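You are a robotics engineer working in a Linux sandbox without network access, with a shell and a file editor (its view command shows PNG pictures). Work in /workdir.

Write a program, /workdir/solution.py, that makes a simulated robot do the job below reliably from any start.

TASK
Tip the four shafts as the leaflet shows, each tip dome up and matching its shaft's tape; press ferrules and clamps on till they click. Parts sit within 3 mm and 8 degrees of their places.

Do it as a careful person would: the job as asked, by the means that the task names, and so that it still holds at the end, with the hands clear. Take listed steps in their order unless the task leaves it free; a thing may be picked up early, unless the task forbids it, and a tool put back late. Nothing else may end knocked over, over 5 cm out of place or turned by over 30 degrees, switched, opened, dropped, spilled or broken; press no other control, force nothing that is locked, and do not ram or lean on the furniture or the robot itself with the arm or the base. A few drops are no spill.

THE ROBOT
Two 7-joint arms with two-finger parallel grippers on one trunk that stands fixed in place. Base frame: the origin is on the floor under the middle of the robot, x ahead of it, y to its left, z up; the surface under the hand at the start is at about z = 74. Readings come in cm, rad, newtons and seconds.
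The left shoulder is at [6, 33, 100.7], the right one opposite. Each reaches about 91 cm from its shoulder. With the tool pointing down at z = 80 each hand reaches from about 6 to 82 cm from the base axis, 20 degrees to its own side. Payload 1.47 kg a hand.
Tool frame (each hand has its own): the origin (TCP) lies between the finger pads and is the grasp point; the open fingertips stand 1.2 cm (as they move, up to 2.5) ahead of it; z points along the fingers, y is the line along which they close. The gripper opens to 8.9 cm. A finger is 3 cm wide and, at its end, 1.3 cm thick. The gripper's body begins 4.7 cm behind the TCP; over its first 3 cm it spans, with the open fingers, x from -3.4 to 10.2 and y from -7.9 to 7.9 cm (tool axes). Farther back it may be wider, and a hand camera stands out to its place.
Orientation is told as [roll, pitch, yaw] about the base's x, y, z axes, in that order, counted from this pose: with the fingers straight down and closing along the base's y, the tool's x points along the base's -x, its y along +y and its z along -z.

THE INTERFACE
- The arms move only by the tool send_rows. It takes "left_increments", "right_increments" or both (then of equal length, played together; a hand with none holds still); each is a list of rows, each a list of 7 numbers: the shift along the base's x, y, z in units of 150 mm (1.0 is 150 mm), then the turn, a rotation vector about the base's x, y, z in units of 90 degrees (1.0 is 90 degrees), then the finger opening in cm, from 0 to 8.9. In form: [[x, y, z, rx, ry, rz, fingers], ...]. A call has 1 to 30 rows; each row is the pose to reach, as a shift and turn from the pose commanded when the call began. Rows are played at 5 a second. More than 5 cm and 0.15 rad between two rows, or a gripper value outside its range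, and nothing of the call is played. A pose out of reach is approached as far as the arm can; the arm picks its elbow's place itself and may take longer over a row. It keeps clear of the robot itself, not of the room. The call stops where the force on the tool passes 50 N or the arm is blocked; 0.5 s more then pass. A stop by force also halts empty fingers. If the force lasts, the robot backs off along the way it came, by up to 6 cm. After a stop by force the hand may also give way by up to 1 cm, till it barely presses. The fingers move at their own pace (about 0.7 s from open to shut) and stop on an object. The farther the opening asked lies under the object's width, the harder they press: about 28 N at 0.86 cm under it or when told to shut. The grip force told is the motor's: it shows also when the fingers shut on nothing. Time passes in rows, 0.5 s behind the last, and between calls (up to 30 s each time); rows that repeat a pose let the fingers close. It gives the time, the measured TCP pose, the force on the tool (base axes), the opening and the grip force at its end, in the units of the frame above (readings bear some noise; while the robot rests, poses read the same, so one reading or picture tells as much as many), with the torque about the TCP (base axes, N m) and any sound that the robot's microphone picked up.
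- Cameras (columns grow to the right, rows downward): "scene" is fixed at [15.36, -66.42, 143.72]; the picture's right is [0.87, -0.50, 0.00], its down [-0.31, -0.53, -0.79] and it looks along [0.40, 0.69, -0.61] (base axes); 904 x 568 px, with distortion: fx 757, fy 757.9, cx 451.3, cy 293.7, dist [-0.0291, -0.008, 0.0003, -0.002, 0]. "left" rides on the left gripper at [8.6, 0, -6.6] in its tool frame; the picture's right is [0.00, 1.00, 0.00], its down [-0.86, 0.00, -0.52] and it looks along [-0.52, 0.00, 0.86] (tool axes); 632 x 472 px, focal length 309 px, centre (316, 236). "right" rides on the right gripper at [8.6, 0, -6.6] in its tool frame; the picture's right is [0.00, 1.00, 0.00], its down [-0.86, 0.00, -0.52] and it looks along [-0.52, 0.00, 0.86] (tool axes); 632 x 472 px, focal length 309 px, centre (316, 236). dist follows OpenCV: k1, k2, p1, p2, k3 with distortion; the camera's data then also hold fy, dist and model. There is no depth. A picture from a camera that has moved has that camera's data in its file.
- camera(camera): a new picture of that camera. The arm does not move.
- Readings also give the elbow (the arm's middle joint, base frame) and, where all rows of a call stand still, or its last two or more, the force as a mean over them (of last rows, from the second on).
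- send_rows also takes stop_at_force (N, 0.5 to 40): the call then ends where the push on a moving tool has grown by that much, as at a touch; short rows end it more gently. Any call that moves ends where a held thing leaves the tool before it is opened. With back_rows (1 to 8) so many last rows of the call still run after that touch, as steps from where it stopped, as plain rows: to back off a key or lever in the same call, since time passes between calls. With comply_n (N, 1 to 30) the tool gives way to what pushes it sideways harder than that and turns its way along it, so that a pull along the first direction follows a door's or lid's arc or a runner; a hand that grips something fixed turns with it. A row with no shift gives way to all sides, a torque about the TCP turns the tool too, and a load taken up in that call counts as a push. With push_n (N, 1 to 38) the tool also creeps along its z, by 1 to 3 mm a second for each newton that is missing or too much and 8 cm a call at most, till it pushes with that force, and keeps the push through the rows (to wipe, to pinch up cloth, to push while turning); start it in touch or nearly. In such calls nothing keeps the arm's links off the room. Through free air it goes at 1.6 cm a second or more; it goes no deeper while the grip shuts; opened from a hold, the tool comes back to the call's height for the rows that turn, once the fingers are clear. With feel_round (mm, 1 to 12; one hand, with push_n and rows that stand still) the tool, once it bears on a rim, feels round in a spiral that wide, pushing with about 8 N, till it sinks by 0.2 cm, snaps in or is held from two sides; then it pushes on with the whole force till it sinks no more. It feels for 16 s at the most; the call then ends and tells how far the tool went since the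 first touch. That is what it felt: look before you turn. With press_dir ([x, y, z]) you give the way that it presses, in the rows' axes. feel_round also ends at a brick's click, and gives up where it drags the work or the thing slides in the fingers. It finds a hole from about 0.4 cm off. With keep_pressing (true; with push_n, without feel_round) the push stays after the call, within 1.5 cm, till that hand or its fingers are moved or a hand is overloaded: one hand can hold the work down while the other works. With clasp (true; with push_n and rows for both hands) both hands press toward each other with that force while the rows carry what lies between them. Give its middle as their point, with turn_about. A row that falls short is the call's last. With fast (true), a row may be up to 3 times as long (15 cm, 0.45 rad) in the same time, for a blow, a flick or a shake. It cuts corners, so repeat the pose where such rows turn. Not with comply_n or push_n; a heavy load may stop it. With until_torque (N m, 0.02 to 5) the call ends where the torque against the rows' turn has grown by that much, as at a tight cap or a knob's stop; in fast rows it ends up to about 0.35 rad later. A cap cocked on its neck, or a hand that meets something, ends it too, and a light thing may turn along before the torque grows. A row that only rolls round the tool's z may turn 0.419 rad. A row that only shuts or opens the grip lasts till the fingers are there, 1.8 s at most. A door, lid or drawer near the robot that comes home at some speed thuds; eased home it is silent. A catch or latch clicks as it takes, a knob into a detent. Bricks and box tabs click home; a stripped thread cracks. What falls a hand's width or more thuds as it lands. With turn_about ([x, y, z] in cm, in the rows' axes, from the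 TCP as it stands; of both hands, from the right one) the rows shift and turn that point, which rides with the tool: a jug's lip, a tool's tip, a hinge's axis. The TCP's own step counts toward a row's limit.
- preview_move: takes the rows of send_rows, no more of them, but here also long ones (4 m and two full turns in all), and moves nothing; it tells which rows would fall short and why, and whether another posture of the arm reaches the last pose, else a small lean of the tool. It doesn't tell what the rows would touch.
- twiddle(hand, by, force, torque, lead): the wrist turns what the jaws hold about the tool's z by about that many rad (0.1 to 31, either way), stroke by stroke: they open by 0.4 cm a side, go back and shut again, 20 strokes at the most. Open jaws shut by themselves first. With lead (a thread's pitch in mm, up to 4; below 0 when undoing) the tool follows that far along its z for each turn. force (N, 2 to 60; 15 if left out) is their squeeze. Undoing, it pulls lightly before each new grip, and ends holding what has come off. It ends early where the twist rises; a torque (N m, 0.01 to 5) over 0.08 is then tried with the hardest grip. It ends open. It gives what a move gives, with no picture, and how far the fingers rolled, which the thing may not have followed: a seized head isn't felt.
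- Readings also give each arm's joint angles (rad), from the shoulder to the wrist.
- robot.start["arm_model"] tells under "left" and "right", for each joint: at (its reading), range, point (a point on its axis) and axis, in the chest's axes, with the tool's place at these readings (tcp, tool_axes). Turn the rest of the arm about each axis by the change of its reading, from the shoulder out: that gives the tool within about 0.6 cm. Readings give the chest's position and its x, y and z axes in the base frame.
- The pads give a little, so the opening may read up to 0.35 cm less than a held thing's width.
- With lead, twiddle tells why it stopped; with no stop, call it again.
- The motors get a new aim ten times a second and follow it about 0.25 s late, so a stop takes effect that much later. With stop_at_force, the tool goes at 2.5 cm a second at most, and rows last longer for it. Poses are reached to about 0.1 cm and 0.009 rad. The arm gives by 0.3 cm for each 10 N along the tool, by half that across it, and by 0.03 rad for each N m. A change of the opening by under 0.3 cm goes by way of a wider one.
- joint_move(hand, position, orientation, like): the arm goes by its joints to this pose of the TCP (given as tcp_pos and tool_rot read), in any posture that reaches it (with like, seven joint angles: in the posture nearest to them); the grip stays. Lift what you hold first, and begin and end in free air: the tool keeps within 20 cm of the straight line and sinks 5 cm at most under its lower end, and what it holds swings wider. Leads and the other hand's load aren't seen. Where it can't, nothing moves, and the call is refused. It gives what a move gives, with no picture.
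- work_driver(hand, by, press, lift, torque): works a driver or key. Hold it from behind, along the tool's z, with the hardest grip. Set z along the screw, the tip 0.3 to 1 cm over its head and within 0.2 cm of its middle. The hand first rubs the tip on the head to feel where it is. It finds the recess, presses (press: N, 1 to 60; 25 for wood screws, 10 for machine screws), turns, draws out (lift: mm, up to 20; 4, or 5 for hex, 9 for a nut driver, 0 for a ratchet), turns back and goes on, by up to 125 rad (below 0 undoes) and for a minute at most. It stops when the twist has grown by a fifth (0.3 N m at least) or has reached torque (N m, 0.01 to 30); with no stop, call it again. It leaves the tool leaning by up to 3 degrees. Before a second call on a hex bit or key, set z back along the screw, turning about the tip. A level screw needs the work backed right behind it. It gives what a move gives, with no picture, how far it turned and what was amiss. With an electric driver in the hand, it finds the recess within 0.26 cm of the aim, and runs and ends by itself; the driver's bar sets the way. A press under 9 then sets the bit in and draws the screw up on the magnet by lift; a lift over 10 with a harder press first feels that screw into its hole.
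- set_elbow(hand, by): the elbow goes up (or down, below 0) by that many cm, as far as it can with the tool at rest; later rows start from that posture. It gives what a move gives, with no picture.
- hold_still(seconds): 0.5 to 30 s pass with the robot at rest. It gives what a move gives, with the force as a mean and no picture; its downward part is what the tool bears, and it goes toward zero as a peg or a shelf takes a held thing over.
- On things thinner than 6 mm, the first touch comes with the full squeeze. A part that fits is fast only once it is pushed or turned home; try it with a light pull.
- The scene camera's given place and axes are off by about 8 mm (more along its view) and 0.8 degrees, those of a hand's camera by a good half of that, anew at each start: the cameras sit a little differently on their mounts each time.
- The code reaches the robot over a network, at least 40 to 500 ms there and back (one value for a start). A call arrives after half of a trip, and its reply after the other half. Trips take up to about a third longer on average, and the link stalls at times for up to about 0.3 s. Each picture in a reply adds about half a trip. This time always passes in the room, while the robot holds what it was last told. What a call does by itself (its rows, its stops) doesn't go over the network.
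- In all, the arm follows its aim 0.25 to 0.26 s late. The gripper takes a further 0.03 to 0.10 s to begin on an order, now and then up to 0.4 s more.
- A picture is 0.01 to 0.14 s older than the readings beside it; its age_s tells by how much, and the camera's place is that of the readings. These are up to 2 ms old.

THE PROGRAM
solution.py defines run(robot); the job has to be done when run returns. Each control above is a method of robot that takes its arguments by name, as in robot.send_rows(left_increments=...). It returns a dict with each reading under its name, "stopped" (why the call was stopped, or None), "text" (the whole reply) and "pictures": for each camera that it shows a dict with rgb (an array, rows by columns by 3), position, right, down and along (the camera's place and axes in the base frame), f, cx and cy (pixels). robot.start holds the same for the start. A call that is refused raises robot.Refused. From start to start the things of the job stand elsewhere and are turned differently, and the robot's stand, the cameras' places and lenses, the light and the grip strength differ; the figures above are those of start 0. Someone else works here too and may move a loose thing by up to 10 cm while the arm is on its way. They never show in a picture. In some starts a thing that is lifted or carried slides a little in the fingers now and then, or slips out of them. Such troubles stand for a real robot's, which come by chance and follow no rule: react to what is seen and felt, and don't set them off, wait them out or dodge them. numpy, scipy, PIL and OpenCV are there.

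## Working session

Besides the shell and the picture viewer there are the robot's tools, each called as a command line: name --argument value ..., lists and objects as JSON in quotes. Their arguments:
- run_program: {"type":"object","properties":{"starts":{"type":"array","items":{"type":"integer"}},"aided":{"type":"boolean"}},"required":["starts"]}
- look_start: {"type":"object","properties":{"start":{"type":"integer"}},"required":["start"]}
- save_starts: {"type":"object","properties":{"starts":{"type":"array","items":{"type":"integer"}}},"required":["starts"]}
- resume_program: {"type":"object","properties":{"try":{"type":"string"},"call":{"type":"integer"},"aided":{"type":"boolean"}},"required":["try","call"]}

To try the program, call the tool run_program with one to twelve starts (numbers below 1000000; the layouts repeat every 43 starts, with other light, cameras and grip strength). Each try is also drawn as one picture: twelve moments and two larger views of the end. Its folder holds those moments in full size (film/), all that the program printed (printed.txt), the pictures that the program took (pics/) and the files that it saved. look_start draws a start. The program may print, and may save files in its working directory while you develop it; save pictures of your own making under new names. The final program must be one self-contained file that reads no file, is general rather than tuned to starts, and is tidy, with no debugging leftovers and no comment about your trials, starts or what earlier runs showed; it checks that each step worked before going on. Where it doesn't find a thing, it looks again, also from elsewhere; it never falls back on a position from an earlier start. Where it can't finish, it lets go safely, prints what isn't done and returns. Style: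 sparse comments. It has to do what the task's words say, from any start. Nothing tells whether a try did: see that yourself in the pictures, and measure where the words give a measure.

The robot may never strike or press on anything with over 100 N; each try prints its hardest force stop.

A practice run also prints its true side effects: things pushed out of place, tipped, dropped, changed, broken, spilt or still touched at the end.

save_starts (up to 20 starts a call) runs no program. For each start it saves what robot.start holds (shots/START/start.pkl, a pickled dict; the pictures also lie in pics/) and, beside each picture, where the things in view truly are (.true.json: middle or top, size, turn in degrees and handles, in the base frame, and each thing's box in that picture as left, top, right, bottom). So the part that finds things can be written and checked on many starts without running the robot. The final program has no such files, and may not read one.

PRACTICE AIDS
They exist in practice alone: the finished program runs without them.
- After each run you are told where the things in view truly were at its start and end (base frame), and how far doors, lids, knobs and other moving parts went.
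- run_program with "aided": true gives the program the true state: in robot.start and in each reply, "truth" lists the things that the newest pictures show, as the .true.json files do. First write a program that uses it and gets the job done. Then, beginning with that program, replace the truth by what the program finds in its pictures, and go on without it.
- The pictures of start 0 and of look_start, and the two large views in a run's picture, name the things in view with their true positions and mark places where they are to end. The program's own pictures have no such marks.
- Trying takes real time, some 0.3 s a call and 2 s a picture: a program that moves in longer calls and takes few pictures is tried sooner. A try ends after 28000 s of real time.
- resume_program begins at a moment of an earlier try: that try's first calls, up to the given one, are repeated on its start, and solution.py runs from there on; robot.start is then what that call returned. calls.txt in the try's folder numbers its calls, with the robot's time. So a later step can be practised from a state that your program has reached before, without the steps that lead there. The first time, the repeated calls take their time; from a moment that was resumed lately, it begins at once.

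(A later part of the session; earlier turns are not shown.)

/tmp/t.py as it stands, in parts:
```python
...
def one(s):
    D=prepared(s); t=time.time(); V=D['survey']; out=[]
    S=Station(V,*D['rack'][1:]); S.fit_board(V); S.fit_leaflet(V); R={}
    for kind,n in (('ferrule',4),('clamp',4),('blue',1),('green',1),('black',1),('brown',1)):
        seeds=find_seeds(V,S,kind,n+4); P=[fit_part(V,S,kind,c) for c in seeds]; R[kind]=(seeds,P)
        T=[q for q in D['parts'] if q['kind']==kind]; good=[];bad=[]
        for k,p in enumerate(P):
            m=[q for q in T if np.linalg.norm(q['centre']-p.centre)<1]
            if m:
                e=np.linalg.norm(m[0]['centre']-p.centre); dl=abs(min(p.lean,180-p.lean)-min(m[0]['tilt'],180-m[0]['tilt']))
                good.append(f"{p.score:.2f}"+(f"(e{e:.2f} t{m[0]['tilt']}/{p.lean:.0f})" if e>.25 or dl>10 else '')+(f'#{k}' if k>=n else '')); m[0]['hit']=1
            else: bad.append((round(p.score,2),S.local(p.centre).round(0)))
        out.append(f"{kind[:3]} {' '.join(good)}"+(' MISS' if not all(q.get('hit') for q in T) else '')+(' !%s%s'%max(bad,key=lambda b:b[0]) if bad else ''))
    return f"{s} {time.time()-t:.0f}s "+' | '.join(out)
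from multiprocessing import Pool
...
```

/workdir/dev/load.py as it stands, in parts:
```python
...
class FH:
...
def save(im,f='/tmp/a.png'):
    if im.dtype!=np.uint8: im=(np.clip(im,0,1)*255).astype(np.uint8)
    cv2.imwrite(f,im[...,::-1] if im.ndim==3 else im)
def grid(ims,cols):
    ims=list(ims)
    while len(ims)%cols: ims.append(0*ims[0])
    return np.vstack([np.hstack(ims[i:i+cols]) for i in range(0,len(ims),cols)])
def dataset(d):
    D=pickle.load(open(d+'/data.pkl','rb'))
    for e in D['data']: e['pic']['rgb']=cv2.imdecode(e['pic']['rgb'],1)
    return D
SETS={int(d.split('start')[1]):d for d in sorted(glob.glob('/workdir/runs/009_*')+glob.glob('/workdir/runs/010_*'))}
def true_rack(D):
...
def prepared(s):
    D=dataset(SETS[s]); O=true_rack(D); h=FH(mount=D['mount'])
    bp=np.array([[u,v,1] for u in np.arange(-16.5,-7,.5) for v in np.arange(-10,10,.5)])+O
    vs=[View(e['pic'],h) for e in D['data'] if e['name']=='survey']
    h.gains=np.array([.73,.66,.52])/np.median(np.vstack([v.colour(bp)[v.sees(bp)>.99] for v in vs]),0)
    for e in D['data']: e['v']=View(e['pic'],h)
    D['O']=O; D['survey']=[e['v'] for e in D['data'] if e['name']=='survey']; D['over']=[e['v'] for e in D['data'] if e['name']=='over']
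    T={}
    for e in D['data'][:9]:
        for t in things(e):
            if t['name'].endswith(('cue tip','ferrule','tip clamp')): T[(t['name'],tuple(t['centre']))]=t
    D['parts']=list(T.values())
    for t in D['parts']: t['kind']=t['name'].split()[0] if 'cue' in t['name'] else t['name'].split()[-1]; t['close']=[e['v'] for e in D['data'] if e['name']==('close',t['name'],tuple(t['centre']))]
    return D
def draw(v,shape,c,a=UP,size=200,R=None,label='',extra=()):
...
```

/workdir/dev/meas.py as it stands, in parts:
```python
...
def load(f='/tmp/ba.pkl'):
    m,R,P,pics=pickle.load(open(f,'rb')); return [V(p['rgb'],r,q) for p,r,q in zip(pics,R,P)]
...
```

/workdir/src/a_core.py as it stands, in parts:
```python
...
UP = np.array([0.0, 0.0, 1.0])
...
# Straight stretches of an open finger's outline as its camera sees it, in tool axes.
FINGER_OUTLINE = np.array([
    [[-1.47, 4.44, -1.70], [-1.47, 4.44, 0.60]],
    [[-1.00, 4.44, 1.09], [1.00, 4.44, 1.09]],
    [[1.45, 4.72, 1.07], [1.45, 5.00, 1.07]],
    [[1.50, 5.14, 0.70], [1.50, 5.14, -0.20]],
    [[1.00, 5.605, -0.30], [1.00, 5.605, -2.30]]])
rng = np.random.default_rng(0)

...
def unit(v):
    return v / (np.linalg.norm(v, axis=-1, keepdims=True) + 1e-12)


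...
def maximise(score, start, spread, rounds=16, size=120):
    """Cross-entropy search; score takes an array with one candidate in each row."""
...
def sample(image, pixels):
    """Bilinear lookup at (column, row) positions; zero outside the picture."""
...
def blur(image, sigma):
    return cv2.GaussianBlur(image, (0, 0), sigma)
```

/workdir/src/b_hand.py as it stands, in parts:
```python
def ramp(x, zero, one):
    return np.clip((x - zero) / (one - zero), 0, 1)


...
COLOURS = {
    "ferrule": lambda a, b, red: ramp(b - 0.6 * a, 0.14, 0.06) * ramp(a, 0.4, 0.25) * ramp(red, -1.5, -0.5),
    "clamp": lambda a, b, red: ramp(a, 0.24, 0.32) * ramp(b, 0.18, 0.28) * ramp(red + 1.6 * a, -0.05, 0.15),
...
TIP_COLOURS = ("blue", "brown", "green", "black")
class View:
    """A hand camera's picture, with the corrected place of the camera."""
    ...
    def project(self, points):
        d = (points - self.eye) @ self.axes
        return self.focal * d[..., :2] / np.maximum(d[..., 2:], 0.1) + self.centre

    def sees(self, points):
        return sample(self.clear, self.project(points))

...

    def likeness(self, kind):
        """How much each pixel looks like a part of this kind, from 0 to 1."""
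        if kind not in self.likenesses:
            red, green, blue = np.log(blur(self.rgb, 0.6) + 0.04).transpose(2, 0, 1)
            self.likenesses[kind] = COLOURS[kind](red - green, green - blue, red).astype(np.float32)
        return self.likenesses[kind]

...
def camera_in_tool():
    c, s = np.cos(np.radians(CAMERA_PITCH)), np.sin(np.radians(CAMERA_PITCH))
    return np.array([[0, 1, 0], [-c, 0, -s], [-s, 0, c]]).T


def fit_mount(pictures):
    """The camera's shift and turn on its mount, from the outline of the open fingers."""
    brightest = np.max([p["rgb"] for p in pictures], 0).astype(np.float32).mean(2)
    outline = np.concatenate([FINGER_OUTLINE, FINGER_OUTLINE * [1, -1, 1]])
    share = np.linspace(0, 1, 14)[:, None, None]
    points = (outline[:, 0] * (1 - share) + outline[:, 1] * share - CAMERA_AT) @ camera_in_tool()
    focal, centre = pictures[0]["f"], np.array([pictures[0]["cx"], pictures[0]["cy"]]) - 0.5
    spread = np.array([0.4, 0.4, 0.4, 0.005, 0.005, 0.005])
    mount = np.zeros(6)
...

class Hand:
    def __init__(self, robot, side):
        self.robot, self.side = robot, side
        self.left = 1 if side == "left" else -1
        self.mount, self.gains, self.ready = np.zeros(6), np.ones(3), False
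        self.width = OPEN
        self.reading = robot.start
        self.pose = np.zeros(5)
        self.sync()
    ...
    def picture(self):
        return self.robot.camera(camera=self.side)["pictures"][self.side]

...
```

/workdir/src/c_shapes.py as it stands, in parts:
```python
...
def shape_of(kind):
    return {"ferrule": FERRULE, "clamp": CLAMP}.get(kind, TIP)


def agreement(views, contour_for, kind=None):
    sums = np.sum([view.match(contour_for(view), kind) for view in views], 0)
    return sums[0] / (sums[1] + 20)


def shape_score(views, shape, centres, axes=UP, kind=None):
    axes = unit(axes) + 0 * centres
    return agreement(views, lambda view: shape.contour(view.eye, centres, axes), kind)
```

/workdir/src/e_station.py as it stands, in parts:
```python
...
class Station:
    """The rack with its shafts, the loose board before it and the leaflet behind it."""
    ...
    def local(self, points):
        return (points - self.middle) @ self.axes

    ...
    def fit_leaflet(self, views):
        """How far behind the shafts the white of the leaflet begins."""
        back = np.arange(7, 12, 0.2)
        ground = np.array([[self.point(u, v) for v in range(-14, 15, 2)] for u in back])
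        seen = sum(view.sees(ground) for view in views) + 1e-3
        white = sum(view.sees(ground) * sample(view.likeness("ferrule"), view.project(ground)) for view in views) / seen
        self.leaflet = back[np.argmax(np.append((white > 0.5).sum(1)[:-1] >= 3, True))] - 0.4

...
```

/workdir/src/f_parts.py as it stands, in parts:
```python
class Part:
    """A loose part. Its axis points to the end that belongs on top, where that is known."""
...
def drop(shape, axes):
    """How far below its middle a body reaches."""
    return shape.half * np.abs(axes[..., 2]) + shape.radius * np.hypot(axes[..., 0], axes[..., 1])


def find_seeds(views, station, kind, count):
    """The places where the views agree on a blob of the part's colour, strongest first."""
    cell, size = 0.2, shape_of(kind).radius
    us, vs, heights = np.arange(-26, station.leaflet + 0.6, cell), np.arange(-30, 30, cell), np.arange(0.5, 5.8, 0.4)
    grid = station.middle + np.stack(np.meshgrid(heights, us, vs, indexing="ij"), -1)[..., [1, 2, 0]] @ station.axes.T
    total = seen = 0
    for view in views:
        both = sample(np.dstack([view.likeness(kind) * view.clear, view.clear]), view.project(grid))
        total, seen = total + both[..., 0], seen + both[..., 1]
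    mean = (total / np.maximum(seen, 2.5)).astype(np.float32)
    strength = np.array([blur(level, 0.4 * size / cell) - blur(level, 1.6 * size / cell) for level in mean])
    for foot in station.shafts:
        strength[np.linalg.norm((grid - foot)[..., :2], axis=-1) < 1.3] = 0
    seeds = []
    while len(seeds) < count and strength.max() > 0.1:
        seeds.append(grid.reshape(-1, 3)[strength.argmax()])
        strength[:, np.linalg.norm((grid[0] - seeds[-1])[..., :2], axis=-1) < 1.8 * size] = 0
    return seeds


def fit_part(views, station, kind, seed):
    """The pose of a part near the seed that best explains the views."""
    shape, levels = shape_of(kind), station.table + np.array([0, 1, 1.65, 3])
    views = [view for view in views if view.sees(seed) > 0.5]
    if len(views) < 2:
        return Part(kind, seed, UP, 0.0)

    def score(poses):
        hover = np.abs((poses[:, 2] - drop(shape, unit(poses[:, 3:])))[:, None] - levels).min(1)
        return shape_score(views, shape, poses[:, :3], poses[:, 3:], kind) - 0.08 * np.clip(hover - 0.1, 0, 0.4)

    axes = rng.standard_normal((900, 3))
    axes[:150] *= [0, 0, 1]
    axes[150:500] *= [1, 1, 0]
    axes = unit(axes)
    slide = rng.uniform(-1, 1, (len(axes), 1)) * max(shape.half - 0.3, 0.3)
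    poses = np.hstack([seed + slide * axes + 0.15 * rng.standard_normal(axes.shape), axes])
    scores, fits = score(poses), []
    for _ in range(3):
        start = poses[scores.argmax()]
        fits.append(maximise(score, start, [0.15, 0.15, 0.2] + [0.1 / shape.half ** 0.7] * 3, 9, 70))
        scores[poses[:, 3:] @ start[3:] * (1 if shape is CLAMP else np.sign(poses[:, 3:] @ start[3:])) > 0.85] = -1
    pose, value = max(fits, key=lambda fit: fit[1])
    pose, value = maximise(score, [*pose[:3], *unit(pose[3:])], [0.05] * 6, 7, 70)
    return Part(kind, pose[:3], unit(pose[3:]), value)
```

```bash
cd /workdir && cat > /tmp/t2.py <<'E'
exec(open('dev/load.py').read())
sys.path.insert(0,'dev'); import ba,io,contextlib
def one(s):
    D=dataset(SETS[s]); pics=[e['pic'] for e in D['data'][:9]]+[e['pic'] for e in D['data'][9:21:2]]
    b=io.StringIO()
    with contextlib.redirect_stdout(b): m,R,P,X=ba.ba(pics)
    z=X[:,2]; zt=np.median(z[(abs(z-74)<.35)]); zb=np.median(z[abs(z-75)<.35])
    m9=fit_mount([e['pic'] for e in D['data'][:9]])
    f=lambda m:np.r_[m[:3],np.degrees(m[3:6])].round(2)
    pickle.dump(m[:6],open(f'/tmp/mount{s}.pkl','wb'))
    return f"{s} BA {f(m)} d3 {f(D['mount']-m[:6])} d9 {f(m9-m[:6])} z {zt:.2f} {zb:.2f} {b.getvalue()[b.getvalue().index('rms'):].strip()}"
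from multiprocessing import Pool
cv2.setNumThreads(1)
with Pool(2) as p:
    for r in p.imap(one,[1,2,3,7,8,11,14,23,27,28]): print(r)
E
OMP_NUM_THREADS=1 python3 /tmp/t2.py
```

```text
1 BA [-0.78 -0.19 -0.12 -0.25 -0.08  0.04] d3 [ 0.05  0.45 -0.6   0.71 -0.73 -0.03] d9 [ 0.04  0.46 -0.6   0.74 -0.69 -0.04] z 74.15 74.90 rms e [0.053 0.057 0.034] [0.06  0.058 0.073] med res 0.05399415719843123
2 BA [-0.14  0.34  0.2   0.36  0.51  0.23] d3 [ 0.07  0.13 -0.11  0.03 -0.43  0.07] d9 [ 0.06  0.13 -0.11  0.03 -0.39  0.06] z 73.85 74.92 rms e [0.029 0.036 0.056] [0.046 0.053 0.063] med res 0.04703394629584865
3 BA [ 0.31 -0.22 -0.44 -0.58  0.27  0.11] d3 [-0.01  0.18 -0.19  0.54  0.15 -0.32] d9 [-0.02  0.18 -0.19  0.55  0.19 -0.32] z 73.88 74.87 rms e [0.035 0.031 0.036] [0.05  0.04  0.059] med res 0.05283061487945098
7 BA [ 0.18 -0.05 -0.11 -0.01 -0.44 -0.08] d3 [-0.04 -0.   -0.06  0.4   0.27 -0.07] d9 [-0.05 -0.01 -0.06  0.39  0.32 -0.09] z 74.00 74.95 rms e [0.04  0.037 0.035] [0.049 0.048 0.053] med res 0.05290131889036889
8 BA [-0.36 -0.26  0.37  0.69  0.05  0.16] d3 [ 0.02 -0.01 -0.01 -0.   -0.16 -0.07] d9 [-0.   -0.01 -0.01 -0.04 -0.11 -0.1 ] z 73.94 74.93 rms e [0.041 0.041 0.047] [0.06  0.073 0.036] med res 0.06970374960655307
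11 BA [-0.19  0.01 -0.11  0.27 -0.09  0.32] d3 [ 0.12  0.06  0.02  0.25 -0.24 -0.06] d9 [ 0.1   0.05  0.03  0.19 -0.19 -0.07] z 73.97 74.92 rms e [0.043 0.049 0.048] [0.059 0.047 0.066] med res 0.05806564316263805
14 BA [ 0.06 -0.12  0.31 -0.63 -0.26 -0.37] d3 [-0.1   0.07  0.02  0.32  0.03  0.22] d9 [-0.11  0.07  0.01  0.34  0.05  0.16] z 74.00 75.00 rms e [0.035 0.035 0.049] [0.051 0.041 0.06 ] med res 0.057522327921650886
23 BA [-0.07 -0.25 -0.31 -0.27 -0.15 -0.57] d3 [ 0.08  0.13 -0.03  0.56 -0.33  0.24] d9 [ 0.05  0.12 -0.03  0.51 -0.2   0.16] z 73.87 74.86 rms e [0.029 0.038 0.04 ] [0.063 0.045 0.04 ] med res 0.058586684806007365
27 BA [ 0.   -0.04 -0.5   0.02  0.47  0.02] d3 [ 0.05  0.09 -0.02  0.43 -0.23  0.2 ] d9 [ 0.05  0.09 -0.02  0.45 -0.21  0.21] z 74.05 74.92 rms e [0.033 0.033 0.041] [0.047 0.042 0.052] med res 0.05971303045277581
28 BA [ 0.09  0.23  0.73 -0.46 -0.25  0.14] d3 [-0.11  0.04 -0.01 -0.13  0.12 -0.07] d9 [-0.08  0.05 -0.02 -0.09  0.01  0.01] z 74.08 74.97 rms e [0.034 0.031 0.039] [0.037 0.049 0.058] med res 0.053129032537032383
```

```bash
cd /workdir && python3 - <<'E'
import pickle
for s in range(0,30,2):
    d=pickle.load(open(f'shots/{s}/start.pkl','rb')); print(s,[(p['f'],p['cx'],p['cy'],p['rgb'].shape[:2],[k for k in p if k not in('position','right','down','along','f','cx','cy','age_s','rgb')]) for p in (d['pictures']['left'],d['pictures']['right'])])
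E
```

```text
0 [(309.0, 316.0, 236.0, (472, 632), []), (309.0, 316.0, 236.0, (472, 632), [])]
2 [(309.0, 316.0, 236.0, (472, 632), []), (309.0, 316.0, 236.0, (472, 632), [])]
4 [(309.0, 316.0, 236.0, (472, 632), []), (309.0, 316.0, 236.0, (472, 632), [])]
6 [(309.0, 316.0, 236.0, (472, 632), []), (309.0, 316.0, 236.0, (472, 632), [])]
8 [(309.0, 316.0, 236.0, (472, 632), []), (309.0, 316.0, 236.0, (472, 632), [])]
10 [(309.0, 316.0, 236.0, (472, 632), []), (309.0, 316.0, 236.0, (472, 632), [])]
12 [(309.0, 316.0, 236.0, (472, 632), []), (309.0, 316.0, 236.0, (472, 632), [])]
14 [(309.0, 316.0, 236.0, (472, 632), []), (309.0, 316.0, 236.0, (472, 632), [])]
16 [(309.0, 316.0, 236.0, (472, 632), []), (309.0, 316.0, 236.0, (472, 632), [])]
18 [(309.0, 316.0, 236.0, (472, 632), []), (309.0, 316.0, 236.0, (472, 632), [])]
20 [(309.0, 316.0, 236.0, (472, 632), []), (309.0, 316.0, 236.0, (472, 632), [])]
22 [(309.0, 316.0, 236.0, (472, 632), []), (309.0, 316.0, 236.0, (472, 632), [])]
24 [(309.0, 316.0, 236.0, (472, 632), []), (309.0, 316.0, 236.0, (472, 632), [])]
26 [(309.0, 316.0, 236.0, (472, 632), []), (309.0, 316.0, 236.0, (472, 632), [])]
28 [(309.0, 316.0, 236.0, (472, 632), []), (309.0, 316.0, 236.0, (472, 632), [])]
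```

```bash
cd /workdir && python3 - <<'E'
s=open('src/b_hand.py').read()
i=s.index('def fit_mount'); j=s.index('class Hand')
s=s[:i]+'''def align(views, with_mount=False):
    """Corrects the views' places so that the features they share agree.

    Returns the features' positions and the correction that is common to all views."""
    found = [view.features() for view in views]
    pairs, rays = [], []
    for i, j in itertools.combinations(range(len(views)), 2):
        if min(len(found[i][0]), len(found[j][0])) > 8 and np.linalg.norm(views[i].eye - views[j].eye) > 3:
            matches = [m for m, rival in cv2.BFMatcher().knnMatch(found[i][1], found[j][1], k=2) if m.distance < 0.75 * rival.distance]
            pairs += [(i, j)] * len(matches)
            rays += [(found[i][0][m.queryIdx], found[j][0][m.trainIdx]) for m in matches]
    if len(pairs) < 20:
        return np.zeros((0, 3)), np.zeros(6)
    pairs, rays, rows = np.array(pairs), np.array(rays), np.arange(len(pairs))
    given_eyes, given_axes = np.array([view.eye for view in views]), np.array([view.axes for view in views])
    common = np.repeat([0.5, 0.01] if with_mount else [1e-4, 1e-6], 3)
    prior = np.vstack([np.tile(np.repeat([0.05, 0.0012], 3), (len(views), 1)), common]).ravel()
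    change = np.zeros((len(views) + 1, 6))
    for tolerance in np.geomspace(8 if with_mount else 2, 0.25, 14) / views[0].focal:
        eyes = given_eyes + np.einsum("nij,nj->ni", given_axes, change[:-1, :3] + change[-1, :3])
        axes = given_axes @ Rotation.from_rotvec(change[:-1, 3:] + change[-1, 3:]).as_matrix()
        first, second = np.einsum("nkij,nkj->kni", axes[pairs], rays)
        base, normal = eyes[pairs[:, 1]] - eyes[pairs[:, 0]], np.cross(first, second)
        ranges = [(np.cross(base, ray) * normal).sum(1) / ((normal ** 2).sum(1) + 1e-9) for ray in (second, first)]
        points = eyes[pairs[:, 0]] + ranges[0][:, None] * first
        levers = np.cross(first, np.cross(second, base)), np.cross(second, np.cross(base, first))
        scale = tolerance * np.sqrt((levers[0] ** 2 + levers[1] ** 2).sum(1))
        miss = (base * normal).sum(1) / scale
        weight = (np.minimum(*ranges) > 6) * (np.maximum(*ranges) < 70) / (1 + (miss / 2) ** 2) ** 2
        slopes = np.zeros((len(pairs),) + change.shape)
        for k, sign in enumerate((-1, 1)):
            slopes[rows, pairs[:, k]] = np.einsum("nij,nki->nkj", axes[pairs[:, k]], np.stack([sign * normal, levers[k]], 1)).reshape(-1, 6)
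        slopes[:, -1] = slopes.sum(1)
        slopes = slopes.reshape(len(pairs), -1) / scale[:, None]
        change -= np.linalg.solve((slopes.T * weight) @ slopes + np.diag(prior ** -2),
                                  slopes.T @ (weight * miss) + change.ravel() / prior ** 2).reshape(-1, 6)
    for view, eye, turned in zip(views, eyes, axes):
        view.eye, view.axes = eye, turned
    return points[weight > 0.5], change[-1]


def fit_mount(hand, pictures):
    """The camera's turn on its mount from the scene, and its shift from the outline of the open fingers."""
    hand.mount = hand.mount + align([View(picture, hand) for picture in pictures], with_mount=True)[1]
    view = View(dict(pictures[0], rgb=np.max([picture["rgb"] for picture in pictures], 0)), hand)
    outline = np.concatenate([FINGER_OUTLINE, FINGER_OUTLINE * [1, -1, 1]])
    steps = np.repeat(outline[:, 1] - outline[:, 0], 12, 0) / 12
    points = np.repeat(outline[:, 0], 12, 0) + steps * np.tile(np.arange(12) + 0.5, len(outline))[:, None]
    view.clear[:] = 1

    def score(shifts):
        moved = view.tcp + (points - shifts[:, None] @ camera_in_tool().T) @ view.tool.T
        return agreement([view], lambda _: (moved, steps @ view.tool.T, None))

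    shift, _ = max((maximise(score, [0, 0, 0], [0.1, 0.1, 0.1]) for _ in range(3)), key=lambda fit: fit[1])
    hand.mount[:3] += shift
    return shift


'''+s[j:]
s=s.replace('''    def likeness(self, kind):''','''    def features(self):
        """Rays in the camera's axes toward distinctive spots, and their descriptions."""
        grey = (255 * np.clip(self.rgb.mean(2), 0, 1)).astype(np.uint8)
        spots, descriptions = cv2.SIFT_create(1500, contrastThreshold=0.015).detectAndCompute(grey, self.clear.astype(np.uint8))
        pixels = np.array([spot.pt for spot in spots]).reshape(-1, 2) - 0.25
        return unit(np.column_stack([(pixels - self.centre) / self.focal, np.ones(len(pixels))])), descriptions

    def likeness(self, kind):''')
open('src/b_hand.py','w').write(s)
E
cat > /tmp/t2.py <<'E'
exec(open('dev/load.py').read())
import os
def one(s):
    D=dataset(SETS[s]); pics=[e['pic'] for e in D['data'][:9]]; h=FH(); t=time.time()
    sh=fit_mount(h,pics); t=time.time()-t
    f=lambda m:np.r_[m[:3],np.degrees(m[3:6])].round(2)
    V=[View(p,h) for p in pics]; X,_=align(V); z=X[:,2]; zt=np.median(z[(abs(z-74)<.35)]); zb=np.median(z[abs(z-75)<.35])
    h2=FH(); X2,m2=align([View(e['pic'],h2) for e in D['data']],True)
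    pickle.dump(h.mount,open(f'/tmp/m{s}.pkl','wb'))
    return f"{s} {t:.0f}s m {f(h.mount)} shift {sh} vs all {f(h.mount-m2)} z {zt:.2f} {zb:.2f} n {len(X)}",h.mount-m2
from multiprocessing import Pool
cv2.setNumThreads(1); A=[]
with Pool(2) as p:
    for r,d in p.imap(one,sorted(SETS)): print(r); A.append(d)
print(np.mean(A,0)*[1,1,1,57,57,57],np.std(A,0)*[1,1,1,57,57,57])
E
OMP_NUM_THREADS=1 python3 /tmp/t2.py
```

```text
1 3s m [-0.86  0.16 -0.66 -0.16 -0.16 -0.02] shift [-0.03  0.25 -0.5 ] vs all [-0.01  0.11 -0.08 -0.02  0.12  0.01] z 73.96 74.96 n 577
2 2s m [-0.15  0.46  0.09  0.32  0.5   0.35] shift [-0.09  0.25 -0.35] vs all [-0.01 -0.02 -0.03 -0.17  0.05  0.06] z 74.00 74.97 n 762
3 3s m [ 0.34 -0.11 -0.58 -0.51  0.34  0.11] shift [0.14 0.01 0.01] vs all [0.03 0.05 0.05 0.1  0.04 0.17] z 73.94 74.92 n 966
7 1s m [ 0.17 -0.14 -0.12 -0.11 -0.35 -0.19] shift [ 0.01  0.01 -0.1 ] vs all [ 0.02  0.04  0.03  0.08 -0.1  -0.09] z 73.98 74.93 n 448
8 3s m [-0.37 -0.26  0.36  0.64  0.13  0.23] shift [-0.03  0.2  -0.64] vs all [ 0.02  0.05 -0.04  0.01  0.07  0.04] z 73.94 74.95 n 947
11 2s m [-0.11  0.01 -0.06  0.12 -0.16  0.23] shift [-0.    0.09 -0.02] vs all [ 0.01  0.09 -0.06  0.    0.01  0.  ] z 73.91 74.92 n 635
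13 2s m [ 0.18 -0.2  -0.54 -0.3   0.   -0.14] shift [-0.03  0.16 -0.33] vs all [-0.06  0.08 -0.04 -0.02  0.03 -0.19] z 73.99 75.09 n 843
14 2s m [-0.09 -0.1   0.36 -0.65  0.01 -0.16] shift [-0.06  0.17 -0.46] vs all [-0.03  0.03 -0.01 -0.11  0.16 -0.01] z 73.97 74.96 n 746
15 2s m [ 0.09  0.05 -0.07  0.31 -0.31 -0.13] shift [0.05 0.07 0.05] vs all [-0.01  0.02 -0.03  0.01  0.03  0.1 ] z 73.90 74.96 n 656
17 2s m [ 0.2  -0.13 -0.07 -0.14  0.07 -0.29] shift [ 0.02 -0.02  0.01] vs all [-0.01  0.03  0.02  0.05  0.07 -0.01] z 73.93 74.93 n 496
19 2s m [ 0.47  0.11  0.26 -0.17 -0.26  0.04] shift [-0.02  0.08 -0.28] vs all [-0.01 -0.01  0.05  0.03  0.11 -0.02] z 73.95 74.92 n 605
23 2s m [-0.1  -0.23 -0.29 -0.36 -0.06 -0.61] shift [-0.05  0.09 -0.22] vs all [-0.04  0.04 -0.05 -0.03  0.17 -0.22] z 73.92 74.88 n 765
27 1s m [-0.   -0.02 -0.49  0.02  0.37 -0.07] shift [-0.08 -0.06  0.08] vs all [-0.    0.05  0.01  0.07 -0.05 -0.19] z 73.92 74.95 n 533
28 2s m [-0.02  0.28  0.71 -0.5  -0.11  0.16] shift [-0.03  0.05 -0.08] vs all [-0.01  0.05 -0.02 -0.02  0.02 -0.03] z 74.01 74.94 n 568
[-0.01  0.04 -0.02 -0.    0.05 -0.03] [0.02 0.03 0.04 0.07 0.07 0.11]
```

```bash
cd /workdir && python3 - <<'E'
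s=open('src/a_core.py').read()
i=s.index('FINGER_OUTLINE'); j=s.index('rng =')
s=s[:i]+'''FINGER_OUTLINE = np.array([
    [[-1.45, 4.44, -1.70], [-1.45, 4.44, 0.60]],
    [[-1.00, 4.44, 1.13], [1.00, 4.44, 1.13]],
    [[1.47, 4.72, 1.11], [1.47, 5.00, 1.11]],
    [[1.52, 5.14, 0.70], [1.52, 5.14, -0.20]],
    [[1.02, 5.605, -0.30], [1.02, 5.605, -2.30]]])
'''+s[j:]
open('src/a_core.py','w').write(s)
s=open('src/b_hand.py').read()
s=s.replace("def align(views, with_mount=False):","def align(views, mount_play=(1e-4, 1e-6)):")
s=s.replace("    common = np.repeat([0.5, 0.01] if with_mount else [1e-4, 1e-6], 3)\n","")
s=s.replace("(len(views), 1)), common])","(len(views), 1)), np.repeat(mount_play, 3)])")
s=s.replace("8 if with_mount else 2,","2 + 12 * mount_play[0],")
i=s.index('def fit_mount'); j=s.index('class Hand')
s=s[:i]+'''def fit_mount(hand, pictures):
    """Finds the camera's turn on its mount from the scene, and its shift from the outline of the open fingers."""
    brightest = dict(pictures[0], rgb=np.max([picture["rgb"] for picture in pictures], 0))
    outline = np.concatenate([FINGER_OUTLINE, FINGER_OUTLINE * [1, -1, 1]])
    steps = np.repeat(outline[:, 1] - outline[:, 0], 12, 0) / 12
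    points = np.repeat(outline[:, 0], 12, 0) + steps * np.tile(np.arange(12) + 0.5, len(outline))[:, None]

    def score(shifts):
        moved = view.tcp + (points - shifts[:, None] @ camera_in_tool().T) @ view.tool.T
        return agreement([view], lambda _: (moved, steps @ view.tool.T, None))

    for play in (0.5, 0.03):
        hand.mount = hand.mount + align([View(picture, hand) for picture in pictures], (play, 0.01))[1]
        view = View(brightest, hand)
        view.clear[:] = 1
        fits = [maximise(score, np.zeros(3), play * np.array([0.3, 0.4, 0.8]), size=300) for _ in range(3)]
        hand.mount[:3] += max(fits, key=lambda fit: fit[1])[0]


'''+s[j:]
open('src/b_hand.py','w').write(s)
s=open('dev/load.py').read()
s=s.replace("h=FH(mount=D['mount'])","h=FH()\n    try: h.mount=pickle.load(open(f'/tmp/mm{s}.pkl','rb'))\n    except OSError: fit_mount(h,[e['pic'] for e in D['data'][:9]]); pickle.dump(h.mount,open(f'/tmp/mm{s}.pkl','wb'))")
s=s.replace("    T={}\n    for e in D['data'][:9]","    D['cloud']=align(D['survey'])[0]\n    T={}\n    for e in D['data'][:9]")
s=s.replace("    return D\n","    return D\n")
open('dev/load.py','w').write(s)
s=open('/tmp/t.py').read()
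s=s.replace("    return f\"{s} {time","    pickle.dump(R,open(f'/tmp/R{s}.pkl','wb'))\n    return f\"{s} {time").replace("R[kind]=(seeds,P)","R[kind]=[(p.centre,p.axis,p.score) for p in P]").replace("if m:\n","if m and m[0].get('hit'): continue\n            if m:\n").replace("else: bad.append((round(p.score,2),S.local(p.centre).round(0)))","elif abs(S.local(p.centre)[1])<17.3: bad.append((round(p.score,2),S.local(p.centre).round(0)))").replace("e>.25 or dl>10","e>.22 or dl>12")
open('/tmp/t.py','w').write(s)
E
OMP_NUM_THREADS=1 python3 /tmp/t.py | sed 's/0\.\([0-9]\)/.\1/g'
```

```text
1 24s fer .66 .64 .68 .67 !.52[12. 10.  1.] | cla .52 .49 .49 .52 !.4[-4.  0.  1.] | blu .61 !.44[-0. 10.  3.] | gre .64 !.46[ 0. -4.  3.] | bla .51 | bro .65(e.15 t0/15) !.38[-3. 13.  2.]
2 24s fer .71 .72 .70 .67 !.4[11. 10.  2.] | cla .58 .58 .51(e.25 t0/180) .51(e.23 t0/5) !.37[-24. -13.   3.] | blu .52(e.25 t40/41) !.44[-0. 10.  4.] | gre .65 !.34[-11.   9.   5.] | bla .62 | bro .59 !.41[-3.  3.  2.]
3 21s fer .67 .66 .72 .65 !.37[12. -5.  1.] | cla .57 .55 .48 .51 !.45[-13. -13.   2.] | blu .66 !.43[-0. 10.  4.] | gre .58 !.45[ 0. -3.  3.] | bla .64 | bro .54 !.42[-13.  -0.   2.]
7 22s fer .66 .71 .74 .69 | cla .60 .57 .55 .49 !.34[-17. -16.   1.] | blu .70 !.46[-0. 10.  4.] | gre .59 !.45[-0. -3.  3.] | bla .54 | bro .53 !.27[-4. 11.  4.]
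8 22s fer .65 .60 .64 .73 !.37[12.  6.  3.] | cla .53 .53 .47 .50(e.33 t0/173) !.48[-16. -17.   2.] | blu .60(e.25 t0/3) !.35[-7. 14.  7.] | gre .59 !.36[ -5. -10.   1.] | bla .59(e.26 t0/11) | bro .47
11 22s fer .64 .72 .73 .65#4 !.53[12.  8.  1.] | cla .58(e.26 t0/0) .56(e.26 t0/0) .53(e.26 t0/0) .45 !.41[ -6. -17.   2.] | blu .65(e.28 t0/8) !.43[-0. 10.  3.] | gre .64(e.28 t0/3) !.48[ 0. -4.  3.] | bla .61(e.30 t31/145) | bro .50(e.29 t0/11) !.37[-3. 13.  2.]
13 23s fer .67 .67 .58 .74 !.56[-16. -12.   2.] | cla .57 .49 .48 .45(e.28 t0/176) !.43[-13. -16.   2.] | blu .62 !.4[-0. 10.  3.] | gre .64 !.45[ 0. -4.  3.] | bla .69(e.29 t0/180) | bro .67(e.19 t0/167) !.3[-5.  8.  5.]
14 21s fer .61 .57 .59 .60(e.04 t0/164)#7 !.3[12.  5.  6.] | cla .52(e.26 t0/0) .55(e.26 t0/0) .52(e.27 t0/6) .51 !.47[-4. 15.  3.] | blu .50 !.42[-20.  -8.   2.] | gre .59 !.29[-17. -14.   6.] | bla .51(e.32 t0/7) | bro .47(e.20 t180/13) !.42[-15.   8.   2.]
15 23s fer .70 .72 .66 .71 !.28[12.  2.  6.] | cla .57 .55 .52 .50 !.37[-21.  14.   4.] | blu .63 !.44[-0. 10.  4.] | gre .63(e.25 t27/31) !.41[ 0. -4.  3.] | bla .56 | bro .64(e.22 t0/5) !.38[-5. -6.  4.]
17 22s fer .65 .70 .69 .68 !.43[12.  8.  2.] | cla .54 .54 .55 .50 !.42[ -7. -16.   2.] | blu .67 !.43[ 0. 11.  3.] | gre .61 !.35[-11.   9.   6.] | bla .57 | bro .52
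19 25s fer .67 .69 .67 .59#7 !.31[13.  2.  5.] | cla .53 .50 .56#4 MISS !.4[-4.  6.  2.] | blu .62 !.43[-0. 10.  3.] | gre .59 !.46[ 0. -4.  3.] | bla .70(e.24 t0/174) | bro .52(e.13 t0/167) !.37[-16. -17.   2.]
23 24s fer .71 .68 .72 .66 !.38[ -4. -14.   2.] | cla .58(e.23 t0/0) .56 .57(e.24 t0/0) .54 !.4[-22.  16.   1.] | blu .65 !.44[-0. 10.  3.] | gre .60(e.27 t0/177) !.43[-0. -3.  3.] | bla .60(e.29 t0/2) | bro .50(e.23 t0/170) !.38[-3.  3.  2.]
27 29s fer .72 .68 .75 .64 !.27[12.  0.  5.] | cla .58 .58 .56 .53(e.25 t0/179) !.43[-10. -16.   3.] | blu .60(e.17 t0/167) !.45[-0. 10.  3.] | gre .61 !.33[-18.   8.   4.] | bla .63(e.22 t42/138) | bro .55 !.31[-5.  6.  5.]
28 28s fer .69 .78 .61 MISS !.29[12.  1.  6.] | cla .56 .58 .57(e.28 t0/179) .54#4 !.34[ -9. -13.   3.] | blu .69 !.42[-0. 10.  3.] | gre .59 !.43[-0. -4.  4.] | bla .61(e.25 t37/14) | bro .50 !.33[-6.  6.  5.]
```

```bash
cd /workdir && cat > /tmp/t3.py <<'E'
exec(open('dev/load.py').read())
ims=[]
def row(D,kind,c,a,lab):
    V=sorted(D['survey'],key=lambda v:-v.sees(c)+.001*np.linalg.norm(v.project(c)-[316,200]))[:3]
    out=[draw(v,shape_of(kind),c,a,150,R=34,label=lab) for v in V]
    v=V[0]; rgb=v.rgb; v.rgb=np.dstack([v.likeness(kind)]*3); out.append(draw(v,shape_of(kind),c,a,150,R=34)); v.rgb=rgb
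    return out
for s,kind,c in ((19,'clamp',[45.1,11,76.5]),(19,'clamp',[31.6,-9.6,75.1]),(19,'clamp',[36.1,-10.1,76.3]),(28,'ferrule',[26.2,15.7,74.9]),(28,'ferrule',[20.9,10.5,74.9]),(28,'black',[27.4,5.4,75.7]),(2,'blue',[32.3,5.4,75.8]),(14,'brown',[41.1,7.5,74.4]),(14,'blue',[28,-13.9,74.7]),(8,'brown',[27,.3,74.4]),(1,'black',[22.4,14.4,74.4]),(3,'clamp',[41.3,-13.9,75.1])):
    D=prepared(s); R=pickle.load(open(f'/tmp/R{s}.pkl','rb'))[kind]; p=min(R,key=lambda p:np.linalg.norm(p[0]-c)-p[2])
    if np.linalg.norm(p[0]-c)>2.5: p=(np.array(c),UP,0)
    ims+=row(D,kind,p[0],p[1],f'{s} {kind} {p[2]:.2f}')
save(grid(ims,12))
E
python3 /tmp/t3.py
```

```text
(no output)
```

View /tmp/a.png

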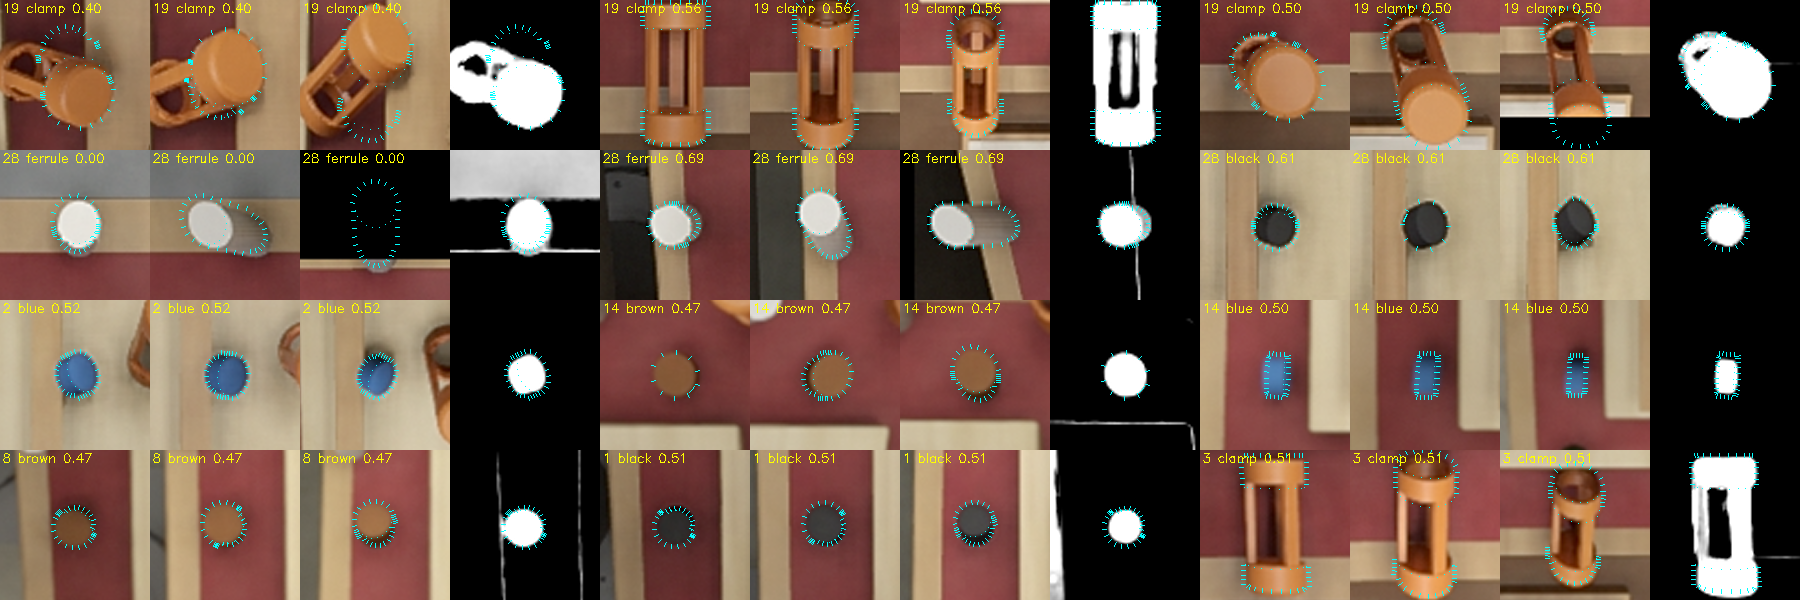

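```bash
cd /workdir && python3 - <<'E'
s=open('src/b_hand.py').read()
s=s.replace("ramp(a, 0.4, 0.25) * ramp(red, -1.5, -0.5),","ramp(a, 0.4, 0.25) * ramp(red, -1.6, -0.25) ** 2,")
open('src/b_hand.py','w').write(s)
s=open('src/f_parts.py').read()
i=s.index('def fit_part')
s=s[:i]+'''def fit_part(views, station, kind, seed):
    """The pose of a part near the seed that best explains the views."""
    shape, levels = shape_of(kind), station.table + np.array([0, 1, 1.65, 3])
    views = [view for view in views if view.sees(seed) > 0.5]
    if len(views) < 2:
        return Part(kind, seed, UP, 0.0)
    blobs = [blur(view.likeness(kind), 0.4 * shape.radius * view.focal / np.linalg.norm(view.eye - seed)) for view in views]
    inset = max(shape.half - 0.5, 0.2)

    def filled(poses):
        spine = poses[:, None, :3] + np.array([[-inset], [0], [inset]]) * unit(poses[:, None, 3:])
        return np.mean([sample(blob, view.project(spine)) for view, blob in zip(views, blobs)], (0, 2))

    def score(poses):
        hover = np.abs((poses[:, 2] - drop(shape, unit(poses[:, 3:])))[:, None] - levels).min(1)
        outline = shape_score(views, shape, poses[:, :3], poses[:, 3:], kind)
        return outline + 0.1 * np.minimum(filled(poses) - 0.5, 0) - 0.08 * np.clip(hover - 0.1, 0, 0.4)

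    axes = rng.standard_normal((6000, 3))
    axes[:500] *= [0, 0, 1]
    axes[500:2500] *= [1, 1, 0]
    axes = unit(axes)
    poses = np.hstack([seed + inset * rng.uniform(-1.3, 1.3, (6000, 1)).clip(-1, 1) * axes + 0.2 * rng.standard_normal(axes.shape), axes])
    poses = poses[np.argsort(-filled(poses))[:600]]
    scores, fits = score(poses), []
    for _ in range(3):
        start = poses[scores.argmax()]
        fits.append(maximise(score, start, [0.15, 0.15, 0.2] + [0.1 / shape.half ** 0.7] * 3, 9, 70))
        alike = poses[:, 3:] @ start[3:]
        scores[(alike if shape is CLAMP else np.abs(alike)) > 0.9] -= 0.1
    pose, value = max(fits, key=lambda fit: fit[1])
    pose, value = maximise(score, [*pose[:3], *unit(pose[3:])], [0.05] * 6, 8, 70)
    return Part(kind, pose[:3], unit(pose[3:]), value)
'''
s=s.replace("    seeds = []\n","    strength[:, us > station.leaflet - 0.4] = 0\n    seeds = []\n").replace("station.leaflet + 0.6, cell","station.leaflet + 2, cell")
open('src/f_parts.py','w').write(s)
E
cat > /tmp/t4.py <<'E'
exec(open('dev/load.py').read())
def one(s):
    D=prepared(s); V=D['survey']; out=[]
    S=Station(V,*D['rack'][1:]); S.fit_leaflet(V)
    for kind in ('ferrule','clamp'):
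        seeds=find_seeds(V,S,kind,10); out.append(kind[0]+str([next((k for k,c in enumerate(seeds) if np.linalg.norm((c-t['centre'])[:2])<2.3),-1) for t in D['parts'] if t['kind']==kind]).replace(' ',''))
    R=[]
    for t in D['parts']:
        if len(t['close'])<2: continue
        align(t['close']); c=np.array(t['centre'])
        if not np.mean([v.sees(c) for v in t['close']])>.5: continue
        p=fit_part(t['close'],S,t['kind'],c+[.1,-.1,.2]); l=min(p.lean,180-p.lean)
        R.append((s,t['kind'],t['tilt'],c,p.centre,p.axis,p.score,S.table))
    return f"{s} "+' '.join(out),R
from multiprocessing import Pool
cv2.setNumThreads(1); A=[]
with Pool(2) as p:
    for r,R in p.imap(one,sorted(SETS)): print(r,end=' | '); A+=R
pickle.dump(A,open('/tmp/A.pkl','wb'))
E
cat > /tmp/t5.py <<'E'
exec(open('dev/load.py').read())
A=pickle.load(open('/tmp/A.pkl','rb')); print()
lean=lambda a:np.degrees(np.arccos(a[2]))
for k in ('ferrule','clamp')+TIP_COLOURS:
    U=[r for r in A if r[1]==k and r[2]<5]
    e=np.array([r[4]-r[3] for r in U]); print(k,len(U),'mean',np.median(e,0),'sd',e.std(0),'lean',np.sort([min(lean(r[5]),180-lean(r[5])) for r in U]).round()[-5:],'score',np.sort([r[6] for r in U])[:3],'flip',sum(r[5][2]<0 for r in U))
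for r in A:
    if r[2]>=5: print(r[0],r[1],r[2],round(lean(r[5])),r[4]-r[3],round(r[6],2),end=' | ')
E
OMP_NUM_THREADS=1 python3 /tmp/t4.py; python3 /tmp/t5.py
```

```text
1 f[1,3,2,0] c[3,0,1,2] | 2 f[1,3,0,2] c[0,1,2,3] | 3 f[0,3,1,2] c[3,1,2,0] | 7 f[1,3,2,0] c[2,0,3,1] | 8 f[2,3,0,1] c[3,0,2,1] | 11 f[1,2,3,0] c[2,0,3,1] | 13 f[1,0,3,2] c[2,0,1,3] | 14 f[2,1,0,3] c[0,2,1,3] | 15 f[1,2,0,3] c[2,3,0,1] | 17 f[0,3,2,1] c[3,1,0,2] | 19 f[4,2,1,0] c[1,0,2,3] | 23 f[3,1,2,0] c[3,0,1,2] | 27 f[1,3,2,0] c[2,0,1,3] | 28 f[2,3,1,0] c[0,1,3,2] | 
ferrule 23 mean [ 0.   -0.03 -0.01] sd [0.1 0.1 0.4] lean [ 3.  4. 12. 22. 81.] score [0.2  0.2  0.46] flip 12
clamp 5 mean [ 0.01 -0.08 -0.09] sd [0.07 0.02 0.05] lean [1. 1. 1. 1. 2.] score [0.44 0.46 0.47] flip 1
blue 11 mean [-0.01 -0.03 -0.15] sd [0.07 0.04 0.04] lean [2. 2. 2. 2. 2.] score [0.52 0.53 0.55] flip 5
brown 13 mean [ 0.02 -0.03 -0.14] sd [0.05 0.05 0.09] lean [ 2.  2.  3. 42. 58.] score [0.33 0.35 0.42] flip 9
green 11 mean [ 0.   -0.02 -0.12] sd [0.06 0.06 0.07] lean [ 2.  3.  4.  5. 40.] score [0.43 0.49 0.51] flip 5
black 10 mean [ 0.04 -0.04 -0.1 ] sd [0.04 0.06 0.07] lean [3. 4. 4. 5. 5.] score [0.4  0.43 0.47] flip 3
1 clamp 39 39 [ 0.1  -0.01 -0.04] 0.44 | 2 blue 40 36 [-0.08  0.03 -0.12] 0.46 | 3 clamp 90 89 [ 0.04 -0.05  0.02] 0.42 | 7 green 180 41 [-0.05  0.    0.21] 0.49 | 8 ferrule 90 136 [-0.21  0.04  0.32] 0.55 | 8 clamp 39 40 [-0.15  0.05 -0.04] 0.47 | 11 black 31 165 [-0.15 -0.07 -0.24] 0.49 | 13 ferrule 90 89 [ 0.08 -0.03  0.09] 0.6 | 14 blue 90 91 [ 0.01  0.   -0.05] 0.45 | 14 brown 180 177 [-0.05 -0.13  0.04] 0.38 | 15 green 27 155 [ 0.05 -0.05 -0.31] 0.52 | 17 black 180 176 [-0.    0.04 -0.09] 0.47 | 19 clamp 39 142 [-0.13 -0.09 -0.2 ] 0.51 | 19 clamp 90 90 [ 0.01 -0.08 -0.15] 0.44 | 23 blue 180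 2 [ 0.02 -0.03 -0.03] 0.49 | 23 ferrule 90 74 [ 0.12 -0.    0.08] 0.54 | 27 green 90 90 [-0.06  0.02 -0.03] 0.54 | 27 black 42 141 [-0.08 -0.06 -0.18] 0.54 | 27 ferrule 90 85 [ 0.02 -0.14  0.16] 0.63 | 28 black 37 145 [ 0.05  0.04 -0.08] 0.48 | 28 ferrule 90 87 [ 0.15 -0.04  0.03] 0.57 | 28 clamp 90 90 [0.1  0.03 0.02] 0.38 | 
```

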